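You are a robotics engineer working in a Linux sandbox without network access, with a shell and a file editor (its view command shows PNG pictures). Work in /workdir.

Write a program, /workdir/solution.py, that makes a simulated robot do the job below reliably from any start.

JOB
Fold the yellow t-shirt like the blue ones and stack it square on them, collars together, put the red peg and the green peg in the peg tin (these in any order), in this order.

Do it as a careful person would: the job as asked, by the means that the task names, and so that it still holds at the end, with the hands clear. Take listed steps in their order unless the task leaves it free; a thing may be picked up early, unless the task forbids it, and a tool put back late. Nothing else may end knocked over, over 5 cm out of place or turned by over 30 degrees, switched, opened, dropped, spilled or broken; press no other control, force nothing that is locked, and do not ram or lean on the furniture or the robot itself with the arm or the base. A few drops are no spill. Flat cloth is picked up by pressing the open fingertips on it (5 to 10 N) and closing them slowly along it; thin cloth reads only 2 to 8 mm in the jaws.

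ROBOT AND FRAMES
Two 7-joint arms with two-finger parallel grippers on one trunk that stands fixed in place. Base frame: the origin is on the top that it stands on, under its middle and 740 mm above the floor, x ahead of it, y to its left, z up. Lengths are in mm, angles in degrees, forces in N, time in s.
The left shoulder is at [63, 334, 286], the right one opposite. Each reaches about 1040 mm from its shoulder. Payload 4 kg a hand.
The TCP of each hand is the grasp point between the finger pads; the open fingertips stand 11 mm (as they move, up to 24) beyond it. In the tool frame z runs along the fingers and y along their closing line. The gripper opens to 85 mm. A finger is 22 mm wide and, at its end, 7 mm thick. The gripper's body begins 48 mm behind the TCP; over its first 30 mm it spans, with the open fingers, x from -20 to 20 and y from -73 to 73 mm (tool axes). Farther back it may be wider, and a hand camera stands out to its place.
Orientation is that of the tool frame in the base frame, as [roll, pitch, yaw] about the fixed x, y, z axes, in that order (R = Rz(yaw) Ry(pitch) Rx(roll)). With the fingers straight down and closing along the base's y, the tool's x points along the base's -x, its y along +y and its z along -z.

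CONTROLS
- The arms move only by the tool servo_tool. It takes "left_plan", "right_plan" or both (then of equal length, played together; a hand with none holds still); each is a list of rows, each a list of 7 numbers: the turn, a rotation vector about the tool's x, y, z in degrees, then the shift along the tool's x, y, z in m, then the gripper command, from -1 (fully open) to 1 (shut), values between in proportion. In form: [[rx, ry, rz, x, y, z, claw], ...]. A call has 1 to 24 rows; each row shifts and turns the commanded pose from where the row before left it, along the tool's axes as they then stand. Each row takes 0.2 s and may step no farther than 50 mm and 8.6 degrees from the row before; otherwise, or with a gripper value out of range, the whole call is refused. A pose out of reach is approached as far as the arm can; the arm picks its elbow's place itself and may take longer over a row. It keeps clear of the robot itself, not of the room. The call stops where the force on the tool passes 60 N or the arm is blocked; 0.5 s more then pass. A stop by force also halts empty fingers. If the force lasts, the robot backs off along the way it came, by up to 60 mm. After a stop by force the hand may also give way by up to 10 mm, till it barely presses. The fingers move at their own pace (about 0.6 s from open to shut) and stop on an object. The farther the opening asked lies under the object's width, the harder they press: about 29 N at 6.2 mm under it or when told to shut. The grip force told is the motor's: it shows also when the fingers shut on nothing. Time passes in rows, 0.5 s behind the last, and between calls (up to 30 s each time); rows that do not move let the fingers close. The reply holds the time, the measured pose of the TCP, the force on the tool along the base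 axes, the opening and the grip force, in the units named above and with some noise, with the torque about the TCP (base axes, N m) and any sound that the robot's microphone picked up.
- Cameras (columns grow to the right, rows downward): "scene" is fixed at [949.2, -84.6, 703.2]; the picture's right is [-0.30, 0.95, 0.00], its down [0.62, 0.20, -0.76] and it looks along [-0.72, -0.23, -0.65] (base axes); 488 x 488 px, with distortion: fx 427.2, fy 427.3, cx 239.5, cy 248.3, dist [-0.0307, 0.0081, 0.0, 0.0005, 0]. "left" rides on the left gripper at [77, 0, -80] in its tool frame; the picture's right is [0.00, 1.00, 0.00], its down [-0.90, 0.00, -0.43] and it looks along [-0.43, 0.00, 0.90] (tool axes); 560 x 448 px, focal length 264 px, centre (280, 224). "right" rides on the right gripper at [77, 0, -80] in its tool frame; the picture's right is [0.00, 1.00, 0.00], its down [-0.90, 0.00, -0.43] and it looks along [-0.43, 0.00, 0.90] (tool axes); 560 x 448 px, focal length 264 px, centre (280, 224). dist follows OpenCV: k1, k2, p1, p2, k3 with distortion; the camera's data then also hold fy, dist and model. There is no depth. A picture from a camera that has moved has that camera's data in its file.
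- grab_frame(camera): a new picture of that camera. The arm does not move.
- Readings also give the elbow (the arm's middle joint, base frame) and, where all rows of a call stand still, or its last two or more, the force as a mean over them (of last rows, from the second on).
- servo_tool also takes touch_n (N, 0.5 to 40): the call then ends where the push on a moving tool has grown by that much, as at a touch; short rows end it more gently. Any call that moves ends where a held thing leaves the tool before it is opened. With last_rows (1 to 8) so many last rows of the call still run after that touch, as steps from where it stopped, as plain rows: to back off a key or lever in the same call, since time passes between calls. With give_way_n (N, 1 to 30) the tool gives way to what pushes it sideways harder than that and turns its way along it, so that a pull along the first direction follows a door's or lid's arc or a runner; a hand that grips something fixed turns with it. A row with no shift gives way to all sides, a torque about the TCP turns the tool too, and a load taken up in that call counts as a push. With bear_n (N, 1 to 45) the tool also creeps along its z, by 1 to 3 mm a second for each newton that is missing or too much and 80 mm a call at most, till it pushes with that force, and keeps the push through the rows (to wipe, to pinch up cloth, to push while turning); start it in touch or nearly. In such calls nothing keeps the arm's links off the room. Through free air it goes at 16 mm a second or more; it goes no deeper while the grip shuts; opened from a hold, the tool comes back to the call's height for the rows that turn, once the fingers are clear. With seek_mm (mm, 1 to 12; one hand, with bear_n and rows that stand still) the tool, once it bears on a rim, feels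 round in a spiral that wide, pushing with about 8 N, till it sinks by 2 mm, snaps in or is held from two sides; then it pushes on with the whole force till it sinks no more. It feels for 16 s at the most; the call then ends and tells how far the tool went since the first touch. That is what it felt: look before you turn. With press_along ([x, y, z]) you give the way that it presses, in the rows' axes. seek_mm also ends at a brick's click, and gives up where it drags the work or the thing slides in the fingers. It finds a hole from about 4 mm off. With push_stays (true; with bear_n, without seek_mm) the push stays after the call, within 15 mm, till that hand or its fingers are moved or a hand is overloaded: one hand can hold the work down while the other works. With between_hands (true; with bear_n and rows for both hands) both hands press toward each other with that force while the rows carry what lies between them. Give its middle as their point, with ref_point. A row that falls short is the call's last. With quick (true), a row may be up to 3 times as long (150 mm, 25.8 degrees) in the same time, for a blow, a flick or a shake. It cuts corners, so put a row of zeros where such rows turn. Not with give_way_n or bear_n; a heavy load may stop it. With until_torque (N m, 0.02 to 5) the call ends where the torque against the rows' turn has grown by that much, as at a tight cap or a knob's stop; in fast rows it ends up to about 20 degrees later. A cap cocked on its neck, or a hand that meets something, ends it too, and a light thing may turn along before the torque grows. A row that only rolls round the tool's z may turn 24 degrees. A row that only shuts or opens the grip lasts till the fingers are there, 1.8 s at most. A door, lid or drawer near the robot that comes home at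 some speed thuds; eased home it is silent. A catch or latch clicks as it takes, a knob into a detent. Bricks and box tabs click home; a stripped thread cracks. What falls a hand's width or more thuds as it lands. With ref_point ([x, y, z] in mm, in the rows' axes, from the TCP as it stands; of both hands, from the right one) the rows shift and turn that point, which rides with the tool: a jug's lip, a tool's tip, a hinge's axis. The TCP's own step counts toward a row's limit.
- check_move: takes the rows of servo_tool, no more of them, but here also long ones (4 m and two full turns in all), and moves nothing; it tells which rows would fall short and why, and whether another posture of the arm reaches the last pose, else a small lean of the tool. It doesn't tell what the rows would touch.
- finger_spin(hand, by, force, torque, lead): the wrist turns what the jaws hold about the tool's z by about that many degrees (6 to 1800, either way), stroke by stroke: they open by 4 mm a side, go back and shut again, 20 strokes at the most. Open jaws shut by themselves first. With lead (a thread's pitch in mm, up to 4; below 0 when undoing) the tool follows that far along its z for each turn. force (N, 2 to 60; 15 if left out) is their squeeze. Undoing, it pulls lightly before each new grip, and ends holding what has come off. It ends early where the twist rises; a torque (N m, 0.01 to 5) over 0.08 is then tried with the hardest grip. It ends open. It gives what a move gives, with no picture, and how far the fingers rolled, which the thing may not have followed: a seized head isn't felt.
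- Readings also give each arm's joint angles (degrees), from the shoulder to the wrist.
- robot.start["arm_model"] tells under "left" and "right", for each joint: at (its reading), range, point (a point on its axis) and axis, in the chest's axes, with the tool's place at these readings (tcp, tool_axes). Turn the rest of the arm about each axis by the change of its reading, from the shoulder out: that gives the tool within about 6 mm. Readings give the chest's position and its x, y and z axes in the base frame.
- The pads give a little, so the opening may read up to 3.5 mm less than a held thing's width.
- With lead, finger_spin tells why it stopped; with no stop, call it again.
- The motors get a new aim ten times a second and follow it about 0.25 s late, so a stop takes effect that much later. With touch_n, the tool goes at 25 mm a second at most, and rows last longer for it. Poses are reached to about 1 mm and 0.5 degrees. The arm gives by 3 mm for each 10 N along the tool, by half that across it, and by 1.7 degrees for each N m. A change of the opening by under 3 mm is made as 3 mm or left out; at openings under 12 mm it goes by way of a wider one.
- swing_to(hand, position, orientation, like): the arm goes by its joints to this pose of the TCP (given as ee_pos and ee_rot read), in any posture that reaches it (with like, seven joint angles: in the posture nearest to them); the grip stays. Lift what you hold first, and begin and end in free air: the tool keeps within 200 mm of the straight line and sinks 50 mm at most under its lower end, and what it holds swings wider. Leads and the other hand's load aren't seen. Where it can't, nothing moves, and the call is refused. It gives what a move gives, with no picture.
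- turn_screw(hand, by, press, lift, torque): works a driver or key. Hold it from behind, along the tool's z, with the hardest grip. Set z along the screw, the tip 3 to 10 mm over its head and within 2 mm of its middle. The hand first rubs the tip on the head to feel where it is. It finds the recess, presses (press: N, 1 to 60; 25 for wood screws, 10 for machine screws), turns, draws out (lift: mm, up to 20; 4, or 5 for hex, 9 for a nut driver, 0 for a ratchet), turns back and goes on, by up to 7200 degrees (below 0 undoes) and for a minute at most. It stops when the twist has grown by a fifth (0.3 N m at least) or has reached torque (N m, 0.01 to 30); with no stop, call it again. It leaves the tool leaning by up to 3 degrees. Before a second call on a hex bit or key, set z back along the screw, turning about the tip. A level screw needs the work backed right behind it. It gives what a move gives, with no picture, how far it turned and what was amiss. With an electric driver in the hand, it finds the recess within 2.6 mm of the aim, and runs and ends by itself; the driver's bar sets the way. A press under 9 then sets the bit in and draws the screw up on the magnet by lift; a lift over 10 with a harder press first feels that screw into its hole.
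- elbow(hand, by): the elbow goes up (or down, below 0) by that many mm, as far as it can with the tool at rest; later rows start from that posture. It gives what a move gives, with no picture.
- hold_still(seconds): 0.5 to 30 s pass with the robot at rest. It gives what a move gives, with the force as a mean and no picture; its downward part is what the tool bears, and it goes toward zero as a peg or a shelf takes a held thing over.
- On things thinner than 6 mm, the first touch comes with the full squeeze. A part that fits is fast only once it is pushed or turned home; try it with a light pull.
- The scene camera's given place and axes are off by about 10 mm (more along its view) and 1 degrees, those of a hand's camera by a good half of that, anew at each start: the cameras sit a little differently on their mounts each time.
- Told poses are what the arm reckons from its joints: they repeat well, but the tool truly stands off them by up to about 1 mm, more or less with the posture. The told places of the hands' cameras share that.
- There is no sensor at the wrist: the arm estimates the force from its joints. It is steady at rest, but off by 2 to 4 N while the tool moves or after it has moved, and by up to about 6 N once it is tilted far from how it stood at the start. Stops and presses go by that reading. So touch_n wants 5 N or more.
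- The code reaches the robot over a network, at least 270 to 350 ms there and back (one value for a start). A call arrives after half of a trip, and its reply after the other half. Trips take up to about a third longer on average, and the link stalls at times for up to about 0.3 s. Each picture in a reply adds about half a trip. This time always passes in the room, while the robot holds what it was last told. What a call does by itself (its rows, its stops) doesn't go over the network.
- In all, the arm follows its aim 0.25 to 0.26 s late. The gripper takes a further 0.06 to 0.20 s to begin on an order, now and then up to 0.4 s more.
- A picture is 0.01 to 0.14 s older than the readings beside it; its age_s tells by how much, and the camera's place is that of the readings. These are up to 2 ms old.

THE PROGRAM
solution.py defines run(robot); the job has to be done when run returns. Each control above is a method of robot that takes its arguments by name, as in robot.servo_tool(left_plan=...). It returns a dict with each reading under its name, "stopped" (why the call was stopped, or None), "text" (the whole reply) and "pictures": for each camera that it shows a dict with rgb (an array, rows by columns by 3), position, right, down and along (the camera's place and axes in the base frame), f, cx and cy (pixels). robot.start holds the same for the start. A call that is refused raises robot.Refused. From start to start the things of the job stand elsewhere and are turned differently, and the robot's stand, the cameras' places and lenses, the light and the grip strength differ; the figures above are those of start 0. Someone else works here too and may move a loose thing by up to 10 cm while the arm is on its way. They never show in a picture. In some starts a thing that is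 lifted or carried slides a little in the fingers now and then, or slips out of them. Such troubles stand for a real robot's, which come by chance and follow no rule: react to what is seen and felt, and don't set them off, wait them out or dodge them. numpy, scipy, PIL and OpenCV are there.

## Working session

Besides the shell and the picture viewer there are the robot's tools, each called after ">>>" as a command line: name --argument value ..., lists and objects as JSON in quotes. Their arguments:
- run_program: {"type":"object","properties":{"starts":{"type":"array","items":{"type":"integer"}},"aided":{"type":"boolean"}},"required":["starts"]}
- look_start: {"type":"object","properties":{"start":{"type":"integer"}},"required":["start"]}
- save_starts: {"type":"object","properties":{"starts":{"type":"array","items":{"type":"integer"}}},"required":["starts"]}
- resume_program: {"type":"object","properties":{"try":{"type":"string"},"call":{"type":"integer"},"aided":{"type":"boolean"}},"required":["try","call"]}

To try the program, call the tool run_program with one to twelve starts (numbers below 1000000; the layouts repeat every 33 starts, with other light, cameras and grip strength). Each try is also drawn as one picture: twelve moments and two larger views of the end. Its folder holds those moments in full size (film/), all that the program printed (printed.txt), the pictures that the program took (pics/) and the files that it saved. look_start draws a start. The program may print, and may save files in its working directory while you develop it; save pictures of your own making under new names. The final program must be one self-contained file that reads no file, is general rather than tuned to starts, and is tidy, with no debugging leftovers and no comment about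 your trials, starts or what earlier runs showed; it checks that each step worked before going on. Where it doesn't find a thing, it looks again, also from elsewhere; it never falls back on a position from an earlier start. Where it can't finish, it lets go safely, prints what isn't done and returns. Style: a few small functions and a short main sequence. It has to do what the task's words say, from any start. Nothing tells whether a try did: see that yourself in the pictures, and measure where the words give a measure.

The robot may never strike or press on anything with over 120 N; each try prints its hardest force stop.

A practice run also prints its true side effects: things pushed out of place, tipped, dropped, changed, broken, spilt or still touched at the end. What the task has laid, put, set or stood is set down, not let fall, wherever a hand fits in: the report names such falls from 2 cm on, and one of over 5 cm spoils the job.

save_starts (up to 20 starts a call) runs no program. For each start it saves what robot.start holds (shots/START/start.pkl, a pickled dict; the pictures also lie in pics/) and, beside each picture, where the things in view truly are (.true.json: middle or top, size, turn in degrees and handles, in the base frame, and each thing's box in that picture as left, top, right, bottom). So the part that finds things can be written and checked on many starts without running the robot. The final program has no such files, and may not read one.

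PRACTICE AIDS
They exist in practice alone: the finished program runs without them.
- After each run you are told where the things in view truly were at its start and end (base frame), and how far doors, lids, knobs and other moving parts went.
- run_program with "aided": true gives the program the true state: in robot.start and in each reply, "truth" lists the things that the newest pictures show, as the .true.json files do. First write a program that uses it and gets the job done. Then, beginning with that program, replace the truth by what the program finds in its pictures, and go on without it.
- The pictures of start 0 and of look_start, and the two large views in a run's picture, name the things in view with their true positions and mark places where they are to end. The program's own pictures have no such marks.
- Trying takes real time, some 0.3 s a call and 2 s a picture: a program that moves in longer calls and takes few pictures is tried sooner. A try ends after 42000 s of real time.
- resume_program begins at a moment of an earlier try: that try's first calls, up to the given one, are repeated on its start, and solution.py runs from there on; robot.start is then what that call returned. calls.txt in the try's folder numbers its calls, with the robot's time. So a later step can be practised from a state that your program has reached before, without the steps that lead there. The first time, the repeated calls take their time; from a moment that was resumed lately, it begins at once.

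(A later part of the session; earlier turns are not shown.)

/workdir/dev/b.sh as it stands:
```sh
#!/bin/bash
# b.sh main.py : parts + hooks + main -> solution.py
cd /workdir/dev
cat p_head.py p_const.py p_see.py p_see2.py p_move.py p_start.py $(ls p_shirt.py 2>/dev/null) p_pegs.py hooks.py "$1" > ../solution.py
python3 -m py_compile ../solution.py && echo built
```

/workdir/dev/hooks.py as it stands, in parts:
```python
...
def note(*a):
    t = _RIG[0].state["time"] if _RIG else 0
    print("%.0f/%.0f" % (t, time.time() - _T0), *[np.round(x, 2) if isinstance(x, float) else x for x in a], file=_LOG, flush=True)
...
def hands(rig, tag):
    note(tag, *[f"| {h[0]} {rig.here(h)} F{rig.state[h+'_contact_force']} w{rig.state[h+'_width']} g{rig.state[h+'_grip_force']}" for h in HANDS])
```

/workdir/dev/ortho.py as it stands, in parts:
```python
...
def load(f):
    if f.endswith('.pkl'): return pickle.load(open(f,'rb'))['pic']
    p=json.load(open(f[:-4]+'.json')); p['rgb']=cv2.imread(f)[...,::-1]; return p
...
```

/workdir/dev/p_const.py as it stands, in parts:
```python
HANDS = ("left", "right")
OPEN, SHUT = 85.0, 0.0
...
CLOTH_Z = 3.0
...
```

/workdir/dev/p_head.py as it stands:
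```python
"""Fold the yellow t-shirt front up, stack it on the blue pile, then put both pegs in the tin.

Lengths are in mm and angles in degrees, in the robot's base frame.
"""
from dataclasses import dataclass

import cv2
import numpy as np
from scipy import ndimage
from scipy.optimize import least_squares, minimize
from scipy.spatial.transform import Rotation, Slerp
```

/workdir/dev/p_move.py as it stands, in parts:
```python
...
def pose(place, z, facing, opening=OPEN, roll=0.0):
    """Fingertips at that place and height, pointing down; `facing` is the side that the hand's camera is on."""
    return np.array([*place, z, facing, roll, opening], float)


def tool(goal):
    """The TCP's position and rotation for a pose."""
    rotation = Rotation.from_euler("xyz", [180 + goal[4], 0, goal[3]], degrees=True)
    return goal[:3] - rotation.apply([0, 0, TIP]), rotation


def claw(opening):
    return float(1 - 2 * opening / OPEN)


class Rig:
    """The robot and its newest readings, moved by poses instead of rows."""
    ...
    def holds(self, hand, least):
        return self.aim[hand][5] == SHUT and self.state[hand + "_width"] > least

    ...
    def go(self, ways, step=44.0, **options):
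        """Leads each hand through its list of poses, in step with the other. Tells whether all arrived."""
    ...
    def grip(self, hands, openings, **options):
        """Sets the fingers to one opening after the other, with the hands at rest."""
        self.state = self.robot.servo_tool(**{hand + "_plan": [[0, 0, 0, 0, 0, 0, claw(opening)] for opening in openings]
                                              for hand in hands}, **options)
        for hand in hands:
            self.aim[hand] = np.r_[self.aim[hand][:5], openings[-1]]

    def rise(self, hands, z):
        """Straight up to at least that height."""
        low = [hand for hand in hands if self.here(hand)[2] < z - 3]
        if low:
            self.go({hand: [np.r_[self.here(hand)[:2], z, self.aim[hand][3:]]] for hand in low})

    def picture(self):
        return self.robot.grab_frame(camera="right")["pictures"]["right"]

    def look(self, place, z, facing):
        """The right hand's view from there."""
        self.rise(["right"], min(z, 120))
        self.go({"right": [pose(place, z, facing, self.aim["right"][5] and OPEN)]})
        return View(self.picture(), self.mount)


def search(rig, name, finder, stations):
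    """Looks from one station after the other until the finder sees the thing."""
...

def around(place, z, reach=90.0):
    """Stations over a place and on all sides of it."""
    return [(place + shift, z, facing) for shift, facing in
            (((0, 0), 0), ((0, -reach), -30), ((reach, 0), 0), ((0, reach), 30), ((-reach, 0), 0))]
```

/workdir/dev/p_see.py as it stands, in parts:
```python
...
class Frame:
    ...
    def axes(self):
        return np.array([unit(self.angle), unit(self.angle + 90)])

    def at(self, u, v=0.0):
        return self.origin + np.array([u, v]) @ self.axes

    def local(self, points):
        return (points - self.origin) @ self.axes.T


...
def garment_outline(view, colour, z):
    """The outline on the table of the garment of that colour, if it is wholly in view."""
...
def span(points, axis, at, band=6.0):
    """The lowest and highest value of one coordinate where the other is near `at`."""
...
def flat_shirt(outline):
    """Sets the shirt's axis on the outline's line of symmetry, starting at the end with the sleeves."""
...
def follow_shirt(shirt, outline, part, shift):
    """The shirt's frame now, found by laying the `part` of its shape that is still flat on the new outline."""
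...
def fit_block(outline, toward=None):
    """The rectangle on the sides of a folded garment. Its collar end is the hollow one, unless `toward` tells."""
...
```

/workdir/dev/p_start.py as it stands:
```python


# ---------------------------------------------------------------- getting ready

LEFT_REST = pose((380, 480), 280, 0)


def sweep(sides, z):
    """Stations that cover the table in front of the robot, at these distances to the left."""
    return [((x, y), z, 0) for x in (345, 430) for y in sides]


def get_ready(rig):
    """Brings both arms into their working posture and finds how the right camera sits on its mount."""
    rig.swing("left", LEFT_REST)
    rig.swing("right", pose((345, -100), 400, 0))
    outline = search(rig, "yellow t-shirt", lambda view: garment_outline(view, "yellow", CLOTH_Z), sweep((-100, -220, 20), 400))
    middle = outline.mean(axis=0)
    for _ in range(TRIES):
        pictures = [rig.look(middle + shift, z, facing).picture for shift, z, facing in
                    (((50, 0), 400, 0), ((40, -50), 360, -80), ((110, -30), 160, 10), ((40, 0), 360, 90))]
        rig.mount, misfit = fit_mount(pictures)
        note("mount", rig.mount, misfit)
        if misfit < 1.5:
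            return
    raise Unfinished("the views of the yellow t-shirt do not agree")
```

>>> run_program --starts '[0,2,3,5,8,10,12,13,15,17,18,19]'

```text
start 0: the program ran to its end; ended at 110 s after 62 calls; force stops 0; side effects: none; picture: runs/008_start0/film.png
truly, at the start (base frame, mm): yellow t-shirt middle [289.0, -125.0, 2.0], its own corners (two of the hem, then the upper outer ends) [[532.0, -275.0, 2.0], [508.0, 57.0, 2.0], [157.0, 118.0, 3.0], [192.0, -385.0, 3.0]], the middle of its top edge [86.0, -140.0, 2.0], 100% lying open; red peg middle [462.0, -472.0, 8.0], turned 28.0 degrees; peg tin top [330.0, -475.0, 4.0], turned 90.0 degrees; green peg middle [480.0, -378.0, 8.0], turned -173.0 degrees; peg tin middle [330.0, -475.0, 20.0], turned 90.0 degrees
truly, at the end (base frame, mm): yellow t-shirt middle [289.0, -125.0, 2.0], its own corners (two of the hem, then the upper outer ends) [[532.0, -275.0, 2.0], [508.0, 57.0, 2.0], [157.0, 118.0, 3.0], [192.0, -385.0, 3.0]], the middle of its top edge [86.0, -140.0, 2.0], 100% lying open; red peg middle [328.0, -487.0, 12.0], turned 0.0 degrees; peg tin top [330.0, -475.0, 4.0], turned 90.0 degrees; green peg middle [339.0, -468.0, 12.0], turned -179.0 degrees; peg tin middle [330.0, -475.0, 20.0], turned 90.0 degrees; folded blue t-shirt middle [370.0, 232.0, 31.0], turned 92.0 degrees; folded blue t-shirt middle [372.0, 228.0, 10.0], turned 89.0 degrees
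ok 109.0

start 2: the program ran to its end; ended at 108 s after 62 calls; force stops 0; side effects: none; picture: runs/008_start2/film.png
truly, at the start (base frame, mm): yellow t-shirt middle [289.0, -125.0, 2.0], its own corners (two of the hem, then the upper outer ends) [[532.0, -275.0, 2.0], [508.0, 57.0, 2.0], [157.0, 118.0, 3.0], [192.0, -385.0, 3.0]], the middle of its top edge [86.0, -140.0, 2.0], 100% lying open; red peg middle [440.0, -334.0, 8.0], turned -148.0 degrees; peg tin top [330.0, -475.0, 4.0], turned 90.0 degrees; green peg middle [459.0, -401.0, 8.0], turned -164.0 degrees; peg tin middle [330.0, -475.0, 20.0], turned 90.0 degrees; folded blue t-shirt middle [320.0, 260.0, 31.0], turned 87.0 degrees; folded blue t-shirt middle [322.0, 260.0, 10.0], turned 85.0 degrees
truly, at the end (base frame, mm): yellow t-shirt middle [289.0, -125.0, 2.0], its own corners (two of the hem, then the upper outer ends) [[532.0, -275.0, 2.0], [508.0, 57.0, 2.0], [157.0, 118.0, 3.0], [192.0, -385.0, 3.0]], the middle of its top edge [86.0, -140.0, 2.0], 100% lying open; red peg middle [328.0, -486.0, 12.0], turned 177.0 degrees; peg tin top [330.0, -475.0, 4.0], turned 90.0 degrees; green peg middle [345.0, -464.0, 12.0], turned 178.0 degrees; peg tin middle [330.0, -475.0, 20.0], turned 90.0 degrees; folded blue t-shirt middle [320.0, 260.0, 31.0], turned 87.0 degrees; folded blue t-shirt middle [322.0, 260.0, 10.0], turned 85.0 degrees
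ok 107.6

start 3: the program ran to its end; ended at 110 s after 62 calls; force stops 0; side effects: none; picture: runs/008_start3/film.png
truly, at the start (base frame, mm): yellow t-shirt middle [289.0, -125.0, 2.0], its own corners (two of the hem, then the upper outer ends) [[532.0, -275.0, 2.0], [508.0, 57.0, 2.0], [157.0, 118.0, 3.0], [192.0, -385.0, 3.0]], the middle of its top edge [86.0, -140.0, 2.0], 100% lying open; red peg middle [486.0, -494.0, 8.0], turned 56.0 degrees; peg tin top [330.0, -475.0, 4.0], turned 90.0 degrees; green peg middle [434.0, -349.0, 8.0], turned -172.0 degrees; peg tin middle [330.0, -475.0, 20.0], turned 90.0 degrees; folded blue t-shirt middle [346.0, 256.0, 31.0], turned 86.0 degrees; folded blue t-shirt middle [347.0, 257.0, 10.0], turned 83.0 degrees
truly, at the end (base frame, mm): yellow t-shirt middle [289.0, -125.0, 2.0], its own corners (two of the hem, then the upper outer ends) [[532.0, -275.0, 2.0], [508.0, 57.0, 2.0], [157.0, 118.0, 3.0], [192.0, -385.0, 3.0]], the middle of its top edge [86.0, -140.0, 2.0], 100% lying open; red peg middle [329.0, -485.0, 12.0], turned 1.0 degrees; peg tin top [329.0, -475.0, 4.0], turned 90.0 degrees; green peg middle [341.0, -468.0, 12.0], turned 180.0 degrees; peg tin middle [329.0, -475.0, 20.0], turned 90.0 degrees; folded blue t-shirt middle [346.0, 256.0, 31.0], turned 86.0 degrees; folded blue t-shirt middle [347.0, 257.0, 10.0], turned 83.0 degrees
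ok 109.5

start 5: the program ran to its end; ended at 116 s after 62 calls; force stops 0; side effects: none; picture: runs/008_start5/film.png
truly, at the start (base frame, mm): yellow t-shirt middle [301.0, -146.0, 2.0], its own corners (two of the hem, then the upper outer ends) [[547.0, -290.0, 2.0], [516.0, 42.0, 2.0], [163.0, 95.0, 3.0], [211.0, -408.0, 3.0]], the middle of its top edge [99.0, -165.0, 2.0], 100% lying open; red peg middle [457.0, -383.0, 8.0], turned 108.0 degrees; peg tin top [330.0, -475.0, 4.0], turned 90.0 degrees; green peg middle [514.0, -483.0, 8.0], turned -97.0 degrees; peg tin middle [330.0, -475.0, 20.0], turned 90.0 degrees; folded blue t-shirt middle [262.0, 252.0, 31.0], turned 87.0 degrees; folded blue t-shirt middle [264.0, 251.0, 10.0], turned 85.0 degrees
truly, at the end (base frame, mm): yellow t-shirt middle [301.0, -146.0, 2.0], its own corners (two of the hem, then the upper outer ends) [[547.0, -290.0, 2.0], [516.0, 42.0, 2.0], [163.0, 95.0, 3.0], [211.0, -408.0, 3.0]], the middle of its top edge [99.0, -165.0, 2.0], 100% lying open; red peg middle [329.0, -492.0, 12.0], turned 169.0 degrees; peg tin top [330.0, -475.0, 4.0], turned 90.0 degrees; green peg middle [345.0, -478.0, 12.0], turned 175.0 degrees; peg tin middle [330.0, -475.0, 20.0], turned 90.0 degrees; dark tray middle [345.0, 500.0, 13.0], turned 90.0 degrees; folded blue t-shirt middle [262.0, 252.0, 31.0], turned 87.0 degrees; folded blue t-shirt middle [264.0, 251.0, 10.0], turned 85.0 degrees
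ok 115.8

start 8: the program ran to its end; ended at 112 s after 62 calls; force stops 0; side effects: none; picture: runs/008_start8/film.png
truly, at the start (base frame, mm): yellow t-shirt middle [289.0, -125.0, 2.0], its own corners (two of the hem, then the upper outer ends) [[532.0, -275.0, 2.0], [508.0, 57.0, 2.0], [157.0, 118.0, 3.0], [192.0, -385.0, 3.0]], the middle of its top edge [86.0, -140.0, 2.0], 100% lying open; red peg middle [496.0, -498.0, 8.0], turned -3.0 degrees; peg tin top [330.0, -475.0, 4.0], turned 90.0 degrees; green peg middle [498.0, -331.0, 8.0], turned 18.0 degrees; folded blue t-shirt middle [369.0, 239.0, 31.0], turned 84.0 degrees; folded blue t-shirt middle [370.0, 241.0, 10.0], turned 82.0 degrees; peg tin middle [330.0, -475.0, 20.0], turned 90.0 degrees
truly, at the end (base frame, mm): yellow t-shirt middle [289.0, -125.0, 2.0], its own corners (two of the hem, then the upper outer ends) [[532.0, -275.0, 2.0], [508.0, 57.0, 2.0], [157.0, 118.0, 3.0], [192.0, -385.0, 3.0]], the middle of its top edge [86.0, -140.0, 2.0], 100% lying open; red peg middle [328.0, -485.0, 12.0], turned 0.0 degrees; peg tin top [330.0, -475.0, 4.0], turned 90.0 degrees; green peg middle [338.0, -460.0, 12.0], turned -6.0 degrees; peg tin middle [330.0, -475.0, 20.0], turned 90.0 degrees; dark tray middle [345.0, 500.0, 13.0], turned 90.0 degrees; folded blue t-shirt middle [369.0, 239.0, 31.0], turned 84.0 degrees; folded blue t-shirt middle [370.0, 241.0, 10.0], turned 82.0 degrees
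ok 111.6

start 10: the program ran to its end; ended at 108 s after 60 calls; force stops 0; side effects: none; picture: runs/008_start10/film.png
truly, at the start (base frame, mm): yellow t-shirt middle [289.0, -125.0, 2.0], its own corners (two of the hem, then the upper outer ends) [[532.0, -275.0, 2.0], [508.0, 57.0, 2.0], [157.0, 118.0, 3.0], [192.0, -385.0, 3.0]], the middle of its top edge [86.0, -140.0, 2.0], 100% lying open; red peg middle [477.0, -515.0, 8.0], turned -157.0 degrees; peg tin top [330.0, -475.0, 4.0], turned 90.0 degrees; green peg middle [376.0, -323.0, 8.0], turned -174.0 degrees; peg tin middle [330.0, -475.0, 20.0], turned 90.0 degrees; folded blue t-shirt middle [371.0, 251.0, 31.0], turned 92.0 degrees; folded blue t-shirt middle [373.0, 247.0, 10.0], turned 90.0 degrees
truly, at the end (base frame, mm): yellow t-shirt middle [289.0, -125.0, 2.0], its own corners (two of the hem, then the upper outer ends) [[532.0, -275.0, 2.0], [508.0, 57.0, 2.0], [157.0, 118.0, 3.0], [192.0, -385.0, 3.0]], the middle of its top edge [86.0, -140.0, 2.0], 100% lying open; red peg middle [328.0, -487.0, 12.0], turned -178.0 degrees; peg tin top [330.0, -476.0, 4.0], turned 90.0 degrees; green peg middle [343.0, -464.0, 12.0], turned 178.0 degrees; peg tin middle [330.0, -476.0, 20.0], turned 90.0 degrees; folded blue t-shirt middle [371.0, 251.0, 31.0], turned 92.0 degrees; folded blue t-shirt middle [373.0, 247.0, 10.0], turned 90.0 degrees
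ok 106.9

start 12: the program ran to its end; ended at 112 s after 62 calls; force stops 0; side effects: none; picture: runs/008_start12/film.png
truly, at the start (base frame, mm): yellow t-shirt middle [289.0, -125.0, 2.0], its own corners (two of the hem, then the upper outer ends) [[532.0, -275.0, 2.0], [508.0, 57.0, 2.0], [157.0, 118.0, 3.0], [192.0, -385.0, 3.0]], the middle of its top edge [86.0, -140.0, 2.0], 100% lying open; red peg middle [490.0, -487.0, 8.0], turned 180.0 degrees; peg tin top [330.0, -475.0, 4.0], turned 90.0 degrees; green peg middle [463.0, -415.0, 8.0], turned -42.0 degrees; peg tin middle [330.0, -475.0, 20.0], turned 90.0 degrees; folded blue t-shirt middle [376.0, 254.0, 31.0], turned 86.0 degrees; folded blue t-shirt middle [378.0, 255.0, 10.0], turned 83.0 degrees
truly, at the end (base frame, mm): yellow t-shirt middle [289.0, -125.0, 2.0], its own corners (two of the hem, then the upper outer ends) [[532.0, -275.0, 2.0], [508.0, 57.0, 2.0], [157.0, 118.0, 3.0], [192.0, -385.0, 3.0]], the middle of its top edge [86.0, -140.0, 2.0], 100% lying open; red peg middle [330.0, -486.0, 12.0], turned -178.0 degrees; peg tin top [330.0, -476.0, 4.0], turned 90.0 degrees; green peg middle [341.0, -469.0, 12.0], turned 2.0 degrees; peg tin middle [330.0, -476.0, 20.0], turned 90.0 degrees; dark tray middle [345.0, 500.0, 13.0], turned 90.0 degrees; folded blue t-shirt middle [376.0, 254.0, 31.0], turned 86.0 degrees; folded blue t-shirt middle [378.0, 255.0, 10.0], turned 83.0 degrees
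ok 111.1

start 13: the program ran to its end; ended at 117 s after 62 calls; force stops 0; side effects: none; picture: runs/008_start13/film.png
truly, at the start (base frame, mm): yellow t-shirt middle [289.0, -125.0, 2.0], its own corners (two of the hem, then the upper outer ends) [[532.0, -275.0, 2.0], [508.0, 57.0, 2.0], [157.0, 118.0, 3.0], [192.0, -385.0, 3.0]], the middle of its top edge [86.0, -140.0, 2.0], 100% lying open; red peg middle [508.0, -496.0, 8.0], turned -128.0 degrees; peg tin top [330.0, -475.0, 4.0], turned 90.0 degrees; green peg middle [490.0, -300.0, 8.0], turned 175.0 degrees; peg tin middle [330.0, -475.0, 20.0], turned 90.0 degrees; folded blue t-shirt middle [402.0, 252.0, 31.0], turned 97.0 degrees; folded blue t-shirt middle [402.0, 245.0, 10.0], turned 94.0 degrees
truly, at the end (base frame, mm): yellow t-shirt middle [289.0, -125.0, 2.0], its own corners (two of the hem, then the upper outer ends) [[532.0, -275.0, 2.0], [508.0, 57.0, 2.0], [157.0, 118.0, 3.0], [192.0, -385.0, 3.0]], the middle of its top edge [86.0, -140.0, 2.0], 100% lying open; red peg middle [328.0, -487.0, 12.0], turned 180.0 degrees; peg tin top [330.0, -476.0, 4.0], turned 90.0 degrees; green peg middle [341.0, -468.0, 12.0], turned -178.0 degrees; peg tin middle [330.0, -476.0, 20.0], turned 90.0 degrees; folded blue t-shirt middle [402.0, 252.0, 31.0], turned 97.0 degrees; folded blue t-shirt middle [402.0, 245.0, 10.0], turned 94.0 degrees
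ok 116.0

start 15: the program ran to its end; ended at 105 s after 60 calls; force stops 0; side effects: none; picture: runs/008_start15/film.png
truly, at the start (base frame, mm): yellow t-shirt middle [289.0, -125.0, 2.0], its own corners (two of the hem, then the upper outer ends) [[532.0, -275.0, 2.0], [508.0, 57.0, 2.0], [157.0, 118.0, 3.0], [192.0, -385.0, 3.0]], the middle of its top edge [86.0, -140.0, 2.0], 100% lying open; red peg middle [468.0, -477.0, 8.0], turned -5.0 degrees; peg tin top [330.0, -475.0, 4.0], turned 90.0 degrees; green peg middle [376.0, -406.0, 8.0], turned 174.0 degrees; peg tin middle [330.0, -475.0, 20.0], turned 90.0 degrees
truly, at the end (base frame, mm): yellow t-shirt middle [289.0, -125.0, 2.0], its own corners (two of the hem, then the upper outer ends) [[532.0, -275.0, 2.0], [508.0, 57.0, 2.0], [157.0, 118.0, 3.0], [192.0, -385.0, 3.0]], the middle of its top edge [86.0, -140.0, 2.0], 100% lying open; red peg middle [329.0, -489.0, 12.0], turned 1.0 degrees; peg tin top [330.0, -477.0, 4.0], turned 90.0 degrees; green peg middle [343.0, -471.0, 12.0], turned -179.0 degrees; peg tin middle [330.0, -477.0, 20.0], turned 90.0 degrees; folded blue t-shirt middle [324.0, 240.0, 31.0], turned 82.0 degrees; folded blue t-shirt middle [326.0, 242.0, 10.0], turned 80.0 degrees
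ok 104.4

start 17: the program ran to its end; ended at 111 s after 62 calls; force stops 0; side effects: none; picture: runs/008_start17/film.png
truly, at the start (base frame, mm): yellow t-shirt middle [289.0, -125.0, 2.0], its own corners (two of the hem, then the upper outer ends) [[532.0, -275.0, 2.0], [508.0, 57.0, 2.0], [157.0, 118.0, 3.0], [192.0, -385.0, 3.0]], the middle of its top edge [86.0, -140.0, 2.0], 100% lying open; red peg middle [474.0, -348.0, 8.0], turned 122.0 degrees; peg tin top [330.0, -475.0, 4.0], turned 90.0 degrees; green peg middle [444.0, -507.0, 8.0], turned 114.0 degrees; peg tin middle [330.0, -475.0, 20.0], turned 90.0 degrees; folded blue t-shirt middle [391.0, 247.0, 31.0], turned 89.0 degrees; folded blue t-shirt middle [393.0, 245.0, 10.0], turned 86.0 degrees
truly, at the end (base frame, mm): yellow t-shirt middle [289.0, -125.0, 2.0], its own corners (two of the hem, then the upper outer ends) [[532.0, -275.0, 2.0], [508.0, 57.0, 2.0], [157.0, 118.0, 3.0], [192.0, -385.0, 3.0]], the middle of its top edge [86.0, -140.0, 2.0], 100% lying open; red peg middle [330.0, -484.0, 12.0], turned 177.0 degrees; peg tin top [330.0, -475.0, 4.0], turned 90.0 degrees; green peg middle [343.0, -461.0, 12.0], turned -180.0 degrees; peg tin middle [330.0, -475.0, 20.0], turned 90.0 degrees; folded blue t-shirt middle [391.0, 247.0, 31.0], turned 89.0 degrees; folded blue t-shirt middle [393.0, 245.0, 10.0], turned 86.0 degrees
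ok 110.7

start 18: the program ran to its end; ended at 108 s after 62 calls; force stops 0; side effects: none; picture: runs/008_start18/film.png
truly, at the start (base frame, mm): yellow t-shirt middle [289.0, -125.0, 2.0], its own corners (two of the hem, then the upper outer ends) [[532.0, -275.0, 2.0], [508.0, 57.0, 2.0], [157.0, 118.0, 3.0], [192.0, -385.0, 3.0]], the middle of its top edge [86.0, -140.0, 2.0], 100% lying open; red peg middle [469.0, -531.0, 8.0], turned 178.0 degrees; peg tin top [330.0, -475.0, 4.0], turned 90.0 degrees; green peg middle [465.0, -406.0, 8.0], turned 168.0 degrees; peg tin middle [330.0, -475.0, 20.0], turned 90.0 degrees; folded blue t-shirt middle [344.0, 235.0, 31.0], turned 93.0 degrees; folded blue t-shirt middle [345.0, 230.0, 10.0], turned 90.0 degrees
truly, at the end (base frame, mm): yellow t-shirt middle [289.0, -125.0, 2.0], its own corners (two of the hem, then the upper outer ends) [[532.0, -275.0, 2.0], [508.0, 57.0, 2.0], [157.0, 118.0, 3.0], [192.0, -385.0, 3.0]], the middle of its top edge [86.0, -140.0, 2.0], 100% lying open; red peg middle [328.0, -484.0, 12.0], turned 179.0 degrees; peg tin top [330.0, -475.0, 4.0], turned 90.0 degrees; green peg middle [340.0, -454.0, 12.0], turned -177.0 degrees; peg tin middle [330.0, -475.0, 20.0], turned 90.0 degrees; dark tray middle [345.0, 500.0, 13.0], turned 90.0 degrees; folded blue t-shirt middle [344.0, 235.0, 31.0], turned 93.0 degrees; folded blue t-shirt middle [345.0, 230.0, 10.0], turned 90.0 degrees
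ok 107.1

start 19: the program ran to its end; ended at 110 s after 62 calls; force stops 0; side effects: none; picture: runs/008_start19/film.png
truly, at the start (base frame, mm): yellow t-shirt middle [289.0, -125.0, 2.0], its own corners (two of the hem, then the upper outer ends) [[532.0, -275.0, 2.0], [508.0, 57.0, 2.0], [157.0, 118.0, 3.0], [192.0, -385.0, 3.0]], the middle of its top edge [86.0, -140.0, 2.0], 100% lying open; red peg middle [496.0, -500.0, 8.0], turned 100.0 degrees; peg tin top [330.0, -475.0, 4.0], turned 90.0 degrees; green peg middle [446.0, -356.0, 8.0], turned 175.0 degrees; peg tin middle [330.0, -475.0, 20.0], turned 90.0 degrees; folded blue t-shirt middle [366.0, 258.0, 31.0], turned 96.0 degrees; folded blue t-shirt middle [366.0, 251.0, 10.0], turned 93.0 degrees
truly, at the end (base frame, mm): yellow t-shirt middle [289.0, -125.0, 2.0], its own corners (two of the hem, then the upper outer ends) [[532.0, -275.0, 2.0], [508.0, 57.0, 2.0], [157.0, 118.0, 3.0], [192.0, -385.0, 3.0]], the middle of its top edge [86.0, -140.0, 2.0], 100% lying open; red peg middle [330.0, -486.0, 12.0], turned 179.0 degrees; peg tin top [330.0, -476.0, 4.0], turned 90.0 degrees; green peg middle [341.0, -464.0, 12.0], turned -179.0 degrees; peg tin middle [330.0, -476.0, 20.0], turned 90.0 degrees; folded blue t-shirt middle [366.0, 258.0, 31.0], turned 96.0 degrees; folded blue t-shirt middle [366.0, 251.0, 10.0], turned 93.0 degrees
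ok 109.1
```

```bash
cd /workdir; grep -v shot runs/008_start0/log.txt | cut -c1-260; echo; grep -h "set " runs/008*/log.txt | cut -c1-200; grep -h mount runs/008*/log.txt; grep -h " GO" runs/008*/log.txt | grep -v touch | cut -c1-300 | head; grep -v shot runs/008_start5/log.txt | cut -c1-200 | tail -22
```

```text
26/66 mount [-0.   0.8 -0.6 -1.8 -3.9 -1.6] 0.38
26/66 [-34.1, 7.5, -9.9, 99.4, 1.1, 73.2, 24.2] [22.1, 4.6, -16.8, 87.9, 1.2, 87.5, 51.0]
30/85 rim [ 330.9 -475.8    0.4] [1.7 1.4 1.3 1.6]
36/101 rim [ 330.7 -475.3    0.4] [1.7 1.2 1.3 1.8]
44/118 red [130.5   4. ] -151.82
46/123 peg [ 459.1 -471.9] -151.18
53/136 grasp [ 459.6 -471.4    5.4   28.8    0.     0. ] 16.0 None
56/145 rim [ 333.5 -475.2    0.6] [1.7 0.8 1.9]
61/157 set [ 327.1 -483.9    9.3    0.6    0.     0. ] 16.0 None [-0.8, 0.2, 0.5]
67/177 rim [ 330.8 -475.4    0.7] [1.8 1.3 1.3 1.8]
72/187 red [-5.6 -8.5] -180.52
73/194 rim [ 330.6 -475.3    0.5] [1.7 1.2 1.3 1.9]
80/209 green [150.1  98.4] 7.38
83/219 peg [ 478.4 -377.4] 8.0
89/237 grasp [ 478.8 -377.1    4.3    8.     0.     0. ] 15.5 None
94/257 rim [ 333.7 -475.2    0.3] [1.7 0.8 1.9]
98/270 GO False stopped in row 10 (right hand): the force on the tool changed by as much as was asked; the commanded pose now lies on the row's line, as far along as the tool got [] {'right': (array([ 340.5, -466.8,   21.1,    0.3,    0. ,    0. ]), array([ 33
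98/270 set [ 340.5 -466.8   21.1    0.3    0.     0. ] 15.5 stopped in row 10 (right hand): the force on the tool changed by as much as was asked; the commanded pose now lies on the row's line, as far along as the tool got [0.8, -0.8, -0.2]
104/289 rim [ 330.8 -475.6    0.5] [1.8 1.7 1.2 1.9]
109/298 green [5.2 8.9] 0.77

61/157 set [ 327.1 -483.9    9.3    0.6    0.     0. ] 16.0 None [-0.8, 0.2, 0.5]
98/270 set [ 340.5 -466.8   21.1    0.3    0.     0. ] 15.5 stopped in row 10 (right hand): the force on the tool changed by as much as was asked; the commanded pose now lies on the row's line, as far
61/169 set [ 327.8 -485.5    9.7    1.7    0.     0. ] 15.6 None [0.0, -0.6, 0.5]
96/274 set [ 339.9 -470.6   24.6    1.6    0.     0. ] 15.6 stopped in row 9 (right hand): the force on the tool changed by as much as was asked; the commanded pose now lies on the row's line, as far 
62/163 set [ 329.6 -484.8    8.9    2.1    0.     0. ] 15.7 None [0.6, -0.5, 0.7]
99/292 set [ 341.6 -468.7   21.4    1.9    0.     0. ] 15.7 stopped in row 10 (right hand): the force on the tool changed by as much as was asked; the commanded pose now lies on the row's line, as far
63/156 set [ 327.2 -485.     8.5    0.8    0.     0. ] 15.5 None [0.2, -1.1, 1.3]
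104/281 set [ 338.2 -469.9   25.2    1.     0.     0. ] 15.5 stopped in row 9 (right hand): the force on the tool changed by as much as was asked; the commanded pose now lies on the row's line, as far
59/166 set [ 327.1 -484.     9.6    1.5    0.     0. ] 16.0 None [0.8, -1.6, 0.5]
93/271 set [ 340.3 -469.4   20.8    1.4    0.     0. ] 15.5 stopped in row 10 (right hand): the force on the tool changed by as much as was asked; the commanded pose now lies on the row's line, as far
61/148 set [ 329.7 -483.     9.2    0.1    0.     0. ] 15.6 None [1.0, 1.7, 0.0]
99/248 set [ 340.4 -467.5   24.2    1.8    0.     0. ] 15.6 stopped in row 9 (right hand): the force on the tool changed by as much as was asked; the commanded pose now lies on the row's line, as far 
60/172 set [ 325.4 -483.1    9.2    0.2    0.     0. ] 15.6 None [0.1, 0.6, 2.5]
96/272 set [ 338.6 -468.3   24.6    0.3    0.     0. ] 15.6 stopped in row 9 (right hand): the force on the tool changed by as much as was asked; the commanded pose now lies on the row's line, as far 
62/197 set [ 328.1 -484.3    8.9    1.1    0.     0. ] 15.6 None [-0.5, 0.3, 2.4]
98/298 set [ 339.8 -467.6   25.3    0.7    0.     0. ] 15.6 stopped in row 9 (right hand): the force on the tool changed by as much as was asked; the commanded pose now lies on the row's line, as far 
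60/174 set [ 327.1 -482.     8.9    0.8    0.     0. ] 15.7 None [0.2, 0.3, 1.4]
97/284 set [ 340.  -465.3   24.9    0.5    0.     0. ] 15.7 stopped in row 9 (right hand): the force on the tool changed by as much as was asked; the commanded pose now lies on the row's line, as far 
62/173 set [ 325.8 -484.    11.     0.4    0.     0. ] 16.1 stopped in row 11 (right hand): the force on the tool changed by as much as was asked; the commanded pose now lies on the row's line, as far
98/276 set [ 337.6 -468.1   21.9    0.     0.     0. ] 15.6 stopped in row 10 (right hand): the force on the tool changed by as much as was asked; the commanded pose now lies on the row's line, as far
64/157 set [ 327.4 -483.6    9.6   -0.     0.     0. ] 15.5 None [-0.5, -0.8, 1.1]
104/265 set [ 339.3 -467.1   24.3    0.2    0.     0. ] 15.5 stopped in row 9 (right hand): the force on the tool changed by as much as was asked; the commanded pose now lies on the row's line, as far
61/171 set [ 326.1 -485.     8.7    1.1    0.     0. ] 16.0 None [-0.8, -0.7, 0.0]
100/301 set [ 340.  -468.9   24.3    0.3    0.     0. ] 16.0 stopped in row 9 (right hand): the force on the tool changed by as much as was asked; the commanded pose now lies on the row's line, as far
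26/66 mount [-0.   0.8 -0.6 -1.8 -3.9 -1.6] 0.38
26/80 mount [ 0.3  0.2 -0.5 -5.7 -3.8  4.1] 0.38
26/61 mount [-0.2  0.9 -0.9 -5.6 -3.5 -0.7] 0.35
27/60 mount [-0.7  0.5 -0.3  0.2 -1.3 -8. ] 0.47
26/65 mount [ 0.4  0.2 -0.8 -1.3 -6.2 -6.9] 0.45
26/63 mount [-0.3  0.3 -0.6 -3.6 -1.7 -6.8] 0.37
26/70 mount [-0.3  0.2 -0.6 -4.3  1.8  6.6] 0.39
25/68 mount [ 0.1 -0.  -0.7 -4.  -4.2  0.4] 0.4
26/65 mount [ 0.3  0.6 -0.8 -0.1 -2.3  1.2] 0.42
26/79 mount [ 0.2  1.  -0.1 -1.1 -2.3  3.1] 0.39
26/64 mount [ 0.2  0.2 -0.9  0.9  3.4 -0.6] 0.43
26/58 mount [-0.1  0.1 -0.2 -2.5 -1.2 -2.4] 0.44
98/270 GO False stopped in row 10 (right hand): the force on the tool changed by as much as was asked; the commanded pose now lies on the row's line, as far along as the tool got [] {'right': (array([ 340.5, -466.8,   21.1,    0.3,    0. ,    0. ]), array([ 339.7, -467.2,    9. ,    0.3,    0. ,    
96/274 GO False stopped in row 9 (right hand): the force on the tool changed by as much as was asked; the commanded pose now lies on the row's line, as far along as the tool got [] {'right': (array([ 339.9, -470.6,   24.6,    1.6,    0. ,    0. ]), array([ 339.1, -469.7,    9. ,    1.6,    0. ,    0
99/292 GO False stopped in row 10 (right hand): the force on the tool changed by as much as was asked; the commanded pose now lies on the row's line, as far along as the tool got [] {'right': (array([ 341.6, -468.7,   21.4,    1.9,    0. ,    0. ]), array([ 341. , -469. ,    9. ,    1.9,    0. ,    
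104/281 GO False stopped in row 9 (right hand): the force on the tool changed by as much as was asked; the commanded pose now lies on the row's line, as far along as the tool got [] {'right': (array([ 338.2, -469.9,   25.2,    1. ,    0. ,    0. ]), array([ 339.3, -469.8,    9. ,    1. ,    0. ,    
93/271 GO False stopped in row 10 (right hand): the force on the tool changed by as much as was asked; the commanded pose now lies on the row's line, as far along as the tool got [] {'right': (array([ 340.3, -469.4,   20.8,    1.4,    0. ,    0. ]), array([ 339.6, -469.5,    9. ,    1.4,    0. ,    
99/248 GO False stopped in row 9 (right hand): the force on the tool changed by as much as was asked; the commanded pose now lies on the row's line, as far along as the tool got [] {'right': (array([ 340.4, -467.5,   24.2,    1.8,    0. ,    0. ]), array([ 340.2, -467.9,    9. ,    1.8,    0. ,    0
96/272 GO False stopped in row 9 (right hand): the force on the tool changed by as much as was asked; the commanded pose now lies on the row's line, as far along as the tool got [] {'right': (array([ 338.6, -468.3,   24.6,    0.3,    0. ,    0. ]), array([ 338.5, -467.4,    9. ,    0.3,    0. ,    0
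98/298 GO False stopped in row 9 (right hand): the force on the tool changed by as much as was asked; the commanded pose now lies on the row's line, as far along as the tool got [] {'right': (array([ 339.8, -467.6,   25.3,    0.7,    0. ,    0. ]), array([ 339.4, -468.1,    9. ,    0.7,    0. ,    0
97/284 GO False stopped in row 9 (right hand): the force on the tool changed by as much as was asked; the commanded pose now lies on the row's line, as far along as the tool got [] {'right': (array([ 340. , -465.3,   24.9,    0.5,    0. ,    0. ]), array([ 340.2, -465.9,    9. ,    0.5,    0. ,    0
62/173 GO False stopped in row 11 (right hand): the force on the tool changed by as much as was asked; the commanded pose now lies on the row's line, as far along as the tool got [] {'right': (array([ 325.8, -484. ,   11. ,    0.4,    0. ,    0. ]), array([ 325.9, -483.4,    9. ,    0.4,    0. ,    
26/64 mount [ 0.2  0.2 -0.9  0.9  3.4 -0.6] 0.43
26/64 [-33.1, 7.5, -8.9, 99.5, 1.3, 73.1, 24.1] [18.2, 4.4, -15.6, 88.1, 1.2, 87.4, 56.4]
31/79 rim [ 331.2 -476.1    0.4] [1.8 1.5 1.1 1.8]
37/94 rim [ 330.9 -475.7    0.5] [1.8 1.4 1.2 1.9]
45/110 red [125.6  94.7] -71.76
49/118 peg [ 457.8 -380.6] 288.81
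55/130 grasp [ 458.1 -380.4    4.6  -71.2    0.     0. ] 15.5 None
60/145 rim [ 333.2 -475.3   -0. ] [1.8 0.8 1.9]
64/157 set [ 327.4 -483.6    9.6   -0.     0.     0. ] 15.5 None [-0.5, -0.8, 1.1]
71/176 rim [ 330.7 -475.9    0.4] [1.8 1.5 1.2 1.9]
76/187 red [-4.1 -7.1] 0.68
78/195 rim [ 330.6 -475.9    0.5] [1.8 1.5 1.2 1.9]
85/211 green [184.8  -7.4] 83.16
89/220 peg [ 513.1 -485.6] 83.72
95/233 grasp [ 513.3 -485.4    4.5   83.7    0.     0. ] 15.5 None
100/251 rim [ 333.1 -475.4    0.2] [1.8 0.8 1.9]
104/265 GO False stopped in row 9 (right hand): the force on the tool changed by as much as was asked; the commanded pose now lies on the row's line, as far along as the tool got [] {'right': (array([
104/265 set [ 339.3 -467.1   24.3    0.2    0.     0. ] 15.5 stopped in row 9 (right hand): the force on the tool changed by as much as was asked; the commanded pose now lies on the row's line, as far
111/292 rim [ 330.6 -476.1    0.6] [1.9 1.5 1.3 1.9]
116/301 green [13.6 -0.4] 353.9
```

```bash
cd /workdir; sed -i 's/LEFT_REST = pose((380, 480), 280, 0)/LEFT_REST = pose((480, 470), 280, 0)/' dev/p_start.py
cat > dev/p_shirt.py <<'EOF'


# ---------------------------------------------------------------- the shirt

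PILE_TOP = 42.0
CREASE = 92.0                   # from the shirt's middle line to each side fold
P = dict(w0=30, back=0, depth=25, wiggle=0.0002, end_z=14, lean=0.14, short=0)


def see_garment(rig, colour, z, near, height):
    stations = around(near + [50, 0], height) + sweep((near[1], -near[1]), 420)
    rig.rise(HANDS, 100)
    rig.go({"left": [LEFT_REST]})
    return search(rig, colour + " t-shirt", lambda view: garment_outline(view, colour, z), stations)


def pinch(rig, grips, opening, z):
    """Presses both hands' open fingertips on the cloth and closes them along it. Tells whether both hold it."""
    rig.go({hand: [pose(place + [30 * (hand == "left"), 0], 130, facing, opening), pose(place, 50, facing, opening),
                   pose(place, z, facing, opening)] for hand, (place, facing) in grips.items()})
    rig.grip(HANDS, [opening] * 5, bear_n=7); hands(rig, "press")
    cs = [*np.linspace(opening, 14, 7)[1:], SHUT, SHUT, SHUT]
    rows = [[0, 0, 0, P["wiggle"] * (-1) ** i, 0, 0, claw(c)] for i, c in enumerate(cs)]
    rig.state = rig.robot.servo_tool(left_plan=rows, right_plan=rows, bear_n=7)
    for hand in HANDS:
        rig.aim[hand] = np.r_[rig.aim[hand][:5], SHUT]
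    hands(rig, "shut")
    return all(rig.holds(hand, 1.5) for hand in HANDS)


def tuck_side(rig, shirt, side, shift):
    """Lifts one side by its fold line until sleeve and side hang, and lays the fold down outward over them."""
    frame, opening = shirt.frame, 30
    places = {"left": frame.at(28, side * CREASE), "right": frame.at(shirt.length - 22, side * CREASE)}
    out = side * frame.axes[1]
    end = shift - opening / 2 * out
    top = end - 180 * out

    def way(*stops):
        return {hand: [pose(place + move, z, frame.angle, gap) for move, z, gap in stops] for hand, place in places.items()}

    pinch(rig, {hand: (place, frame.angle) for hand, place in places.items()}, opening, 9)
    rig.go(way((top / 2 + 10 * out, 123, SHUT), (top, 168, SHUT)), step=25); hands(rig, "top")
    rig.go(way((end, 17, SHUT)), step=25); hands(rig, "laid")
    rig.go(way((end, 17, 36), (end, 17, 36), (end + 12 * out, 52, 36), (end + 12 * out, 107, 36)), step=30)


def fold_onto_pile(rig, strip, pile):
    """Lifts the strip by its middle so that it hangs in half, and lays it on the pile with the collar half on top."""
    opening, half = P["w0"], (strip.length + 18) / 2
    sides = {"left": 1, "right": -1}
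    hang = half - opening / 2

    def way(frame, *stops):
        return {hand: [pose(frame.at(u, 68 * side), z, frame.angle + 90 * side, gap, side * lean) for u, z, gap, lean in stops]
                for hand, side in sides.items()}

    def leaning(u, z, gap):
        return u, z, gap, np.clip((430 - pile.frame.at(u)[0]) * P["lean"], 0, 40)

    pinch(rig, {hand: (strip.frame.at(half, 68 * side), strip.frame.angle + 90 * side) for hand, side in sides.items()}, opening, 22)
    high = PILE_TOP + hang + 15
    rig.go(way(strip.frame, (half - P["back"], hang - 10, SHUT, 0), (half - P["back"], high, SHUT, 0)), step=25); hands(rig, "hang")
    rig.picture("scene"); rig.picture()
    end = (pile.length + half) / 2 - opening / 2 - P["short"]
    begin = end - hang - 15
    rig.go(way(pile.frame, leaning(begin, high, SHUT)), step=25); hands(rig, "over")
    rig.picture("scene"); rig.picture()
    rig.go(way(pile.frame, leaning(begin, hang + P["depth"], SHUT), leaning(end, PILE_TOP + P["end_z"], SHUT)), step=20); hands(rig, "laid")
    rig.picture("scene"); rig.picture()
    z = PILE_TOP + P["end_z"]
    rig.go(way(pile.frame, leaning(end + 4, z, 20), leaning(end + 8, z, 36), leaning(end + 8, z, 36), leaning(end + 18, z + 35, 36), leaning(end + 18, z + 80, 36)), step=30)


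def fold_and_stack(rig):
    shirt = flat_shirt(see_garment(rig, "yellow", CLOTH_Z, np.array([295.0, -100]), 400))
    note("shirt", shirt.frame, shirt.length)
    shift = np.array([15, 70]) @ shirt.frame.axes
    tuck_side(rig, shirt, 1, shift)
    outline = see_garment(rig, "yellow", CLOTH_Z, shirt.frame.at(200) + shift, 400)
    shirt, misfit = follow_shirt(shirt, outline, shirt.shape[:, 1] < 50, shift)
    note("shirt", shirt.frame, misfit, [span(shirt.frame.local(outline), 1, u)[1].round() for u in (40, 140, 240, 340, 410)])
    tuck_side(rig, shirt, -1, -5 * shirt.frame.axes[1])
    pile = fit_block(see_garment(rig, "blue", PILE_TOP - 10, np.array([340.0, 240]), 330))
    note("pile", pile.frame, pile.length, pile.width)
    strip = fit_block(see_garment(rig, "yellow", 6, shirt.frame.at(200), 400), shirt.frame.angle)
    note("strip", strip.frame, strip.length, strip.width)
    fold_onto_pile(rig, strip, pile)
    outline = see_garment(rig, "yellow", PILE_TOP + 12, pile.frame.at(pile.length / 2), 330)
    top = fit_block(outline, pile.frame.angle)
    note("top", pile.frame.local(top.frame.origin), top.frame.angle - pile.frame.angle, top.length, top.width, pile.frame.local(outline).min(0), pile.frame.local(outline).max(0))
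    rig.picture("scene")
    rig.look(pile.frame.at(pile.length / 2, -60), 170, -60)
    rig.look(pile.frame.at(pile.length / 2 + 40, -40), 170, 0)
EOF
cat > dev/var.py <<'EOF'
import pickle,sys,json
def keys(variants):
    return {str(round(pickle.load(open(f'/workdir/shots/{s}/start.pkl','rb'))['left_ee_pos'][0]))+','+str(round(pickle.load(open(f'/workdir/shots/{s}/start.pkl','rb'))['right_ee_pos'][0])):v for s,v in variants.items()}
def write(variants,name,body):
    open(f'/workdir/dev/{name}','w').write(f'''
VARIANTS = {keys(variants)!r}
def run(robot):
    P.update(VARIANTS.get("%d,%d" % (round(robot.start["left_ee_pos"][0]), round(robot.start["right_ee_pos"][0])), {{}}))
    rig = Rig(robot); note(P)
    try:
{body}
    except Exception:
        print(traceback.format_exc()[-600:])
''')
EOF
cat > /tmp/v.py <<'EOF'
import sys; sys.path.insert(0,'/workdir/dev'); from var import *
import itertools
S=[0,1,2,3,4,5,6,7,8,9,13,15]
V={s:dict(w0=w,back=b,depth=d,wiggle=(0.0002 if i%4 else 0.0)) for i,(s,(w,b,d)) in enumerate(zip(S,itertools.product((30,42,55),(0,80),(25,48))))}
print(V)
write(V,'e7.py','        get_ready(rig)\n        fold_and_stack(rig)')
EOF
python3 /tmp/v.py; dev/b.sh e7.py
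python3 - <<'EOF'
exec(''.join(open(f'/workdir/dev/p_{n}.py').read() for n in ('head','const','see','move')))
for side in (1,-1):
    p,R=tool(pose((0,0),0,90*side,0,side*30)); print(side,p.round(1),R.as_matrix()[:,2].round(2))
EOF
```

```text
{0: {'w0': 30, 'back': 0, 'depth': 25, 'wiggle': 0.0}, 1: {'w0': 30, 'back': 0, 'depth': 48, 'wiggle': 0.0002}, 2: {'w0': 30, 'back': 80, 'depth': 25, 'wiggle': 0.0002}, 3: {'w0': 30, 'back': 80, 'depth': 48, 'wiggle': 0.0002}, 4: {'w0': 42, 'back': 0, 'depth': 25, 'wiggle': 0.0}, 5: {'w0': 42, 'back': 0, 'depth': 48, 'wiggle': 0.0002}, 6: {'w0': 42, 'back': 80, 'depth': 25, 'wiggle': 0.0002}, 7: {'w0': 42, 'back': 80, 'depth': 48, 'wiggle': 0.0002}, 8: {'w0': 55, 'back': 0, 'depth': 25, 'wiggle': 0.0}, 9: {'w0': 55, 'back': 0, 'depth': 48, 'wiggle': 0.0002}, 13: {'w0': 55, 'back': 80, 'depth': 25, 'wiggle': 0.0002}, 15: {'w0': 55, 'back': 80, 'depth': 48, 'wiggle': 0.0002}}
built
1 [11.5 -0.  19.9] [-0.5   0.   -0.87]
-1 [11.5  0.  19.9] [-0.5  -0.   -0.87]
```

```bash
cd /workdir; python3 - <<'EOF'
s=open('dev/p_move.py').read()
i=s.index('def around')
s=s[:i]+'''def around(place, z, facing=0.0):
    """Stations over a place and on all sides of it."""
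    return [(place + shift, z, facing) for shift in ((0, 0), (0, -90), (90, 0), (0, 90), (-90, 0))]
'''
open('dev/p_move.py','w').write(s)
s=open('dev/p_shirt.py').read()
s=s.replace('''def see_garment(rig, colour, z, near, height):
    stations = around(near + [50, 0], height) + sweep((near[1], -near[1]), 420)
''','''def see_garment(rig, colour, z, near):
    """The outline of the garment of that colour, with the left arm out of the way."""
    stations = around(near + [50, 0], 400) if near[1] < 100 else around(near - [0, 20], 290, 90)
    stations += sweep((-100, 100, -300), 420)
''')
s=s.replace(", 400))","))").replace(", 330))","))").replace("shift, 400)","shift)").replace("at(200), 400)","at(200))").replace("length / 2), 330)","length / 2))")
open('dev/p_shirt.py','w').write(s)
EOF
grep -n see_garment dev/p_shirt.py; dev/b.sh e7.py
```

```text
10:def see_garment(rig, colour, z, near):
78:    shirt = flat_shirt(see_garment(rig, "yellow", CLOTH_Z, np.array([295.0, -100])))
82:    outline = see_garment(rig, "yellow", CLOTH_Z, shirt.frame.at(200) + shift)
86:    pile = fit_block(see_garment(rig, "blue", PILE_TOP - 10, np.array([340.0, 240])))
88:    strip = fit_block(see_garment(rig, "yellow", 6, shirt.frame.at(200)), shirt.frame.angle)
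91:    outline = see_garment(rig, "yellow", PILE_TOP + 12, pile.frame.at(pile.length / 2))
built
```

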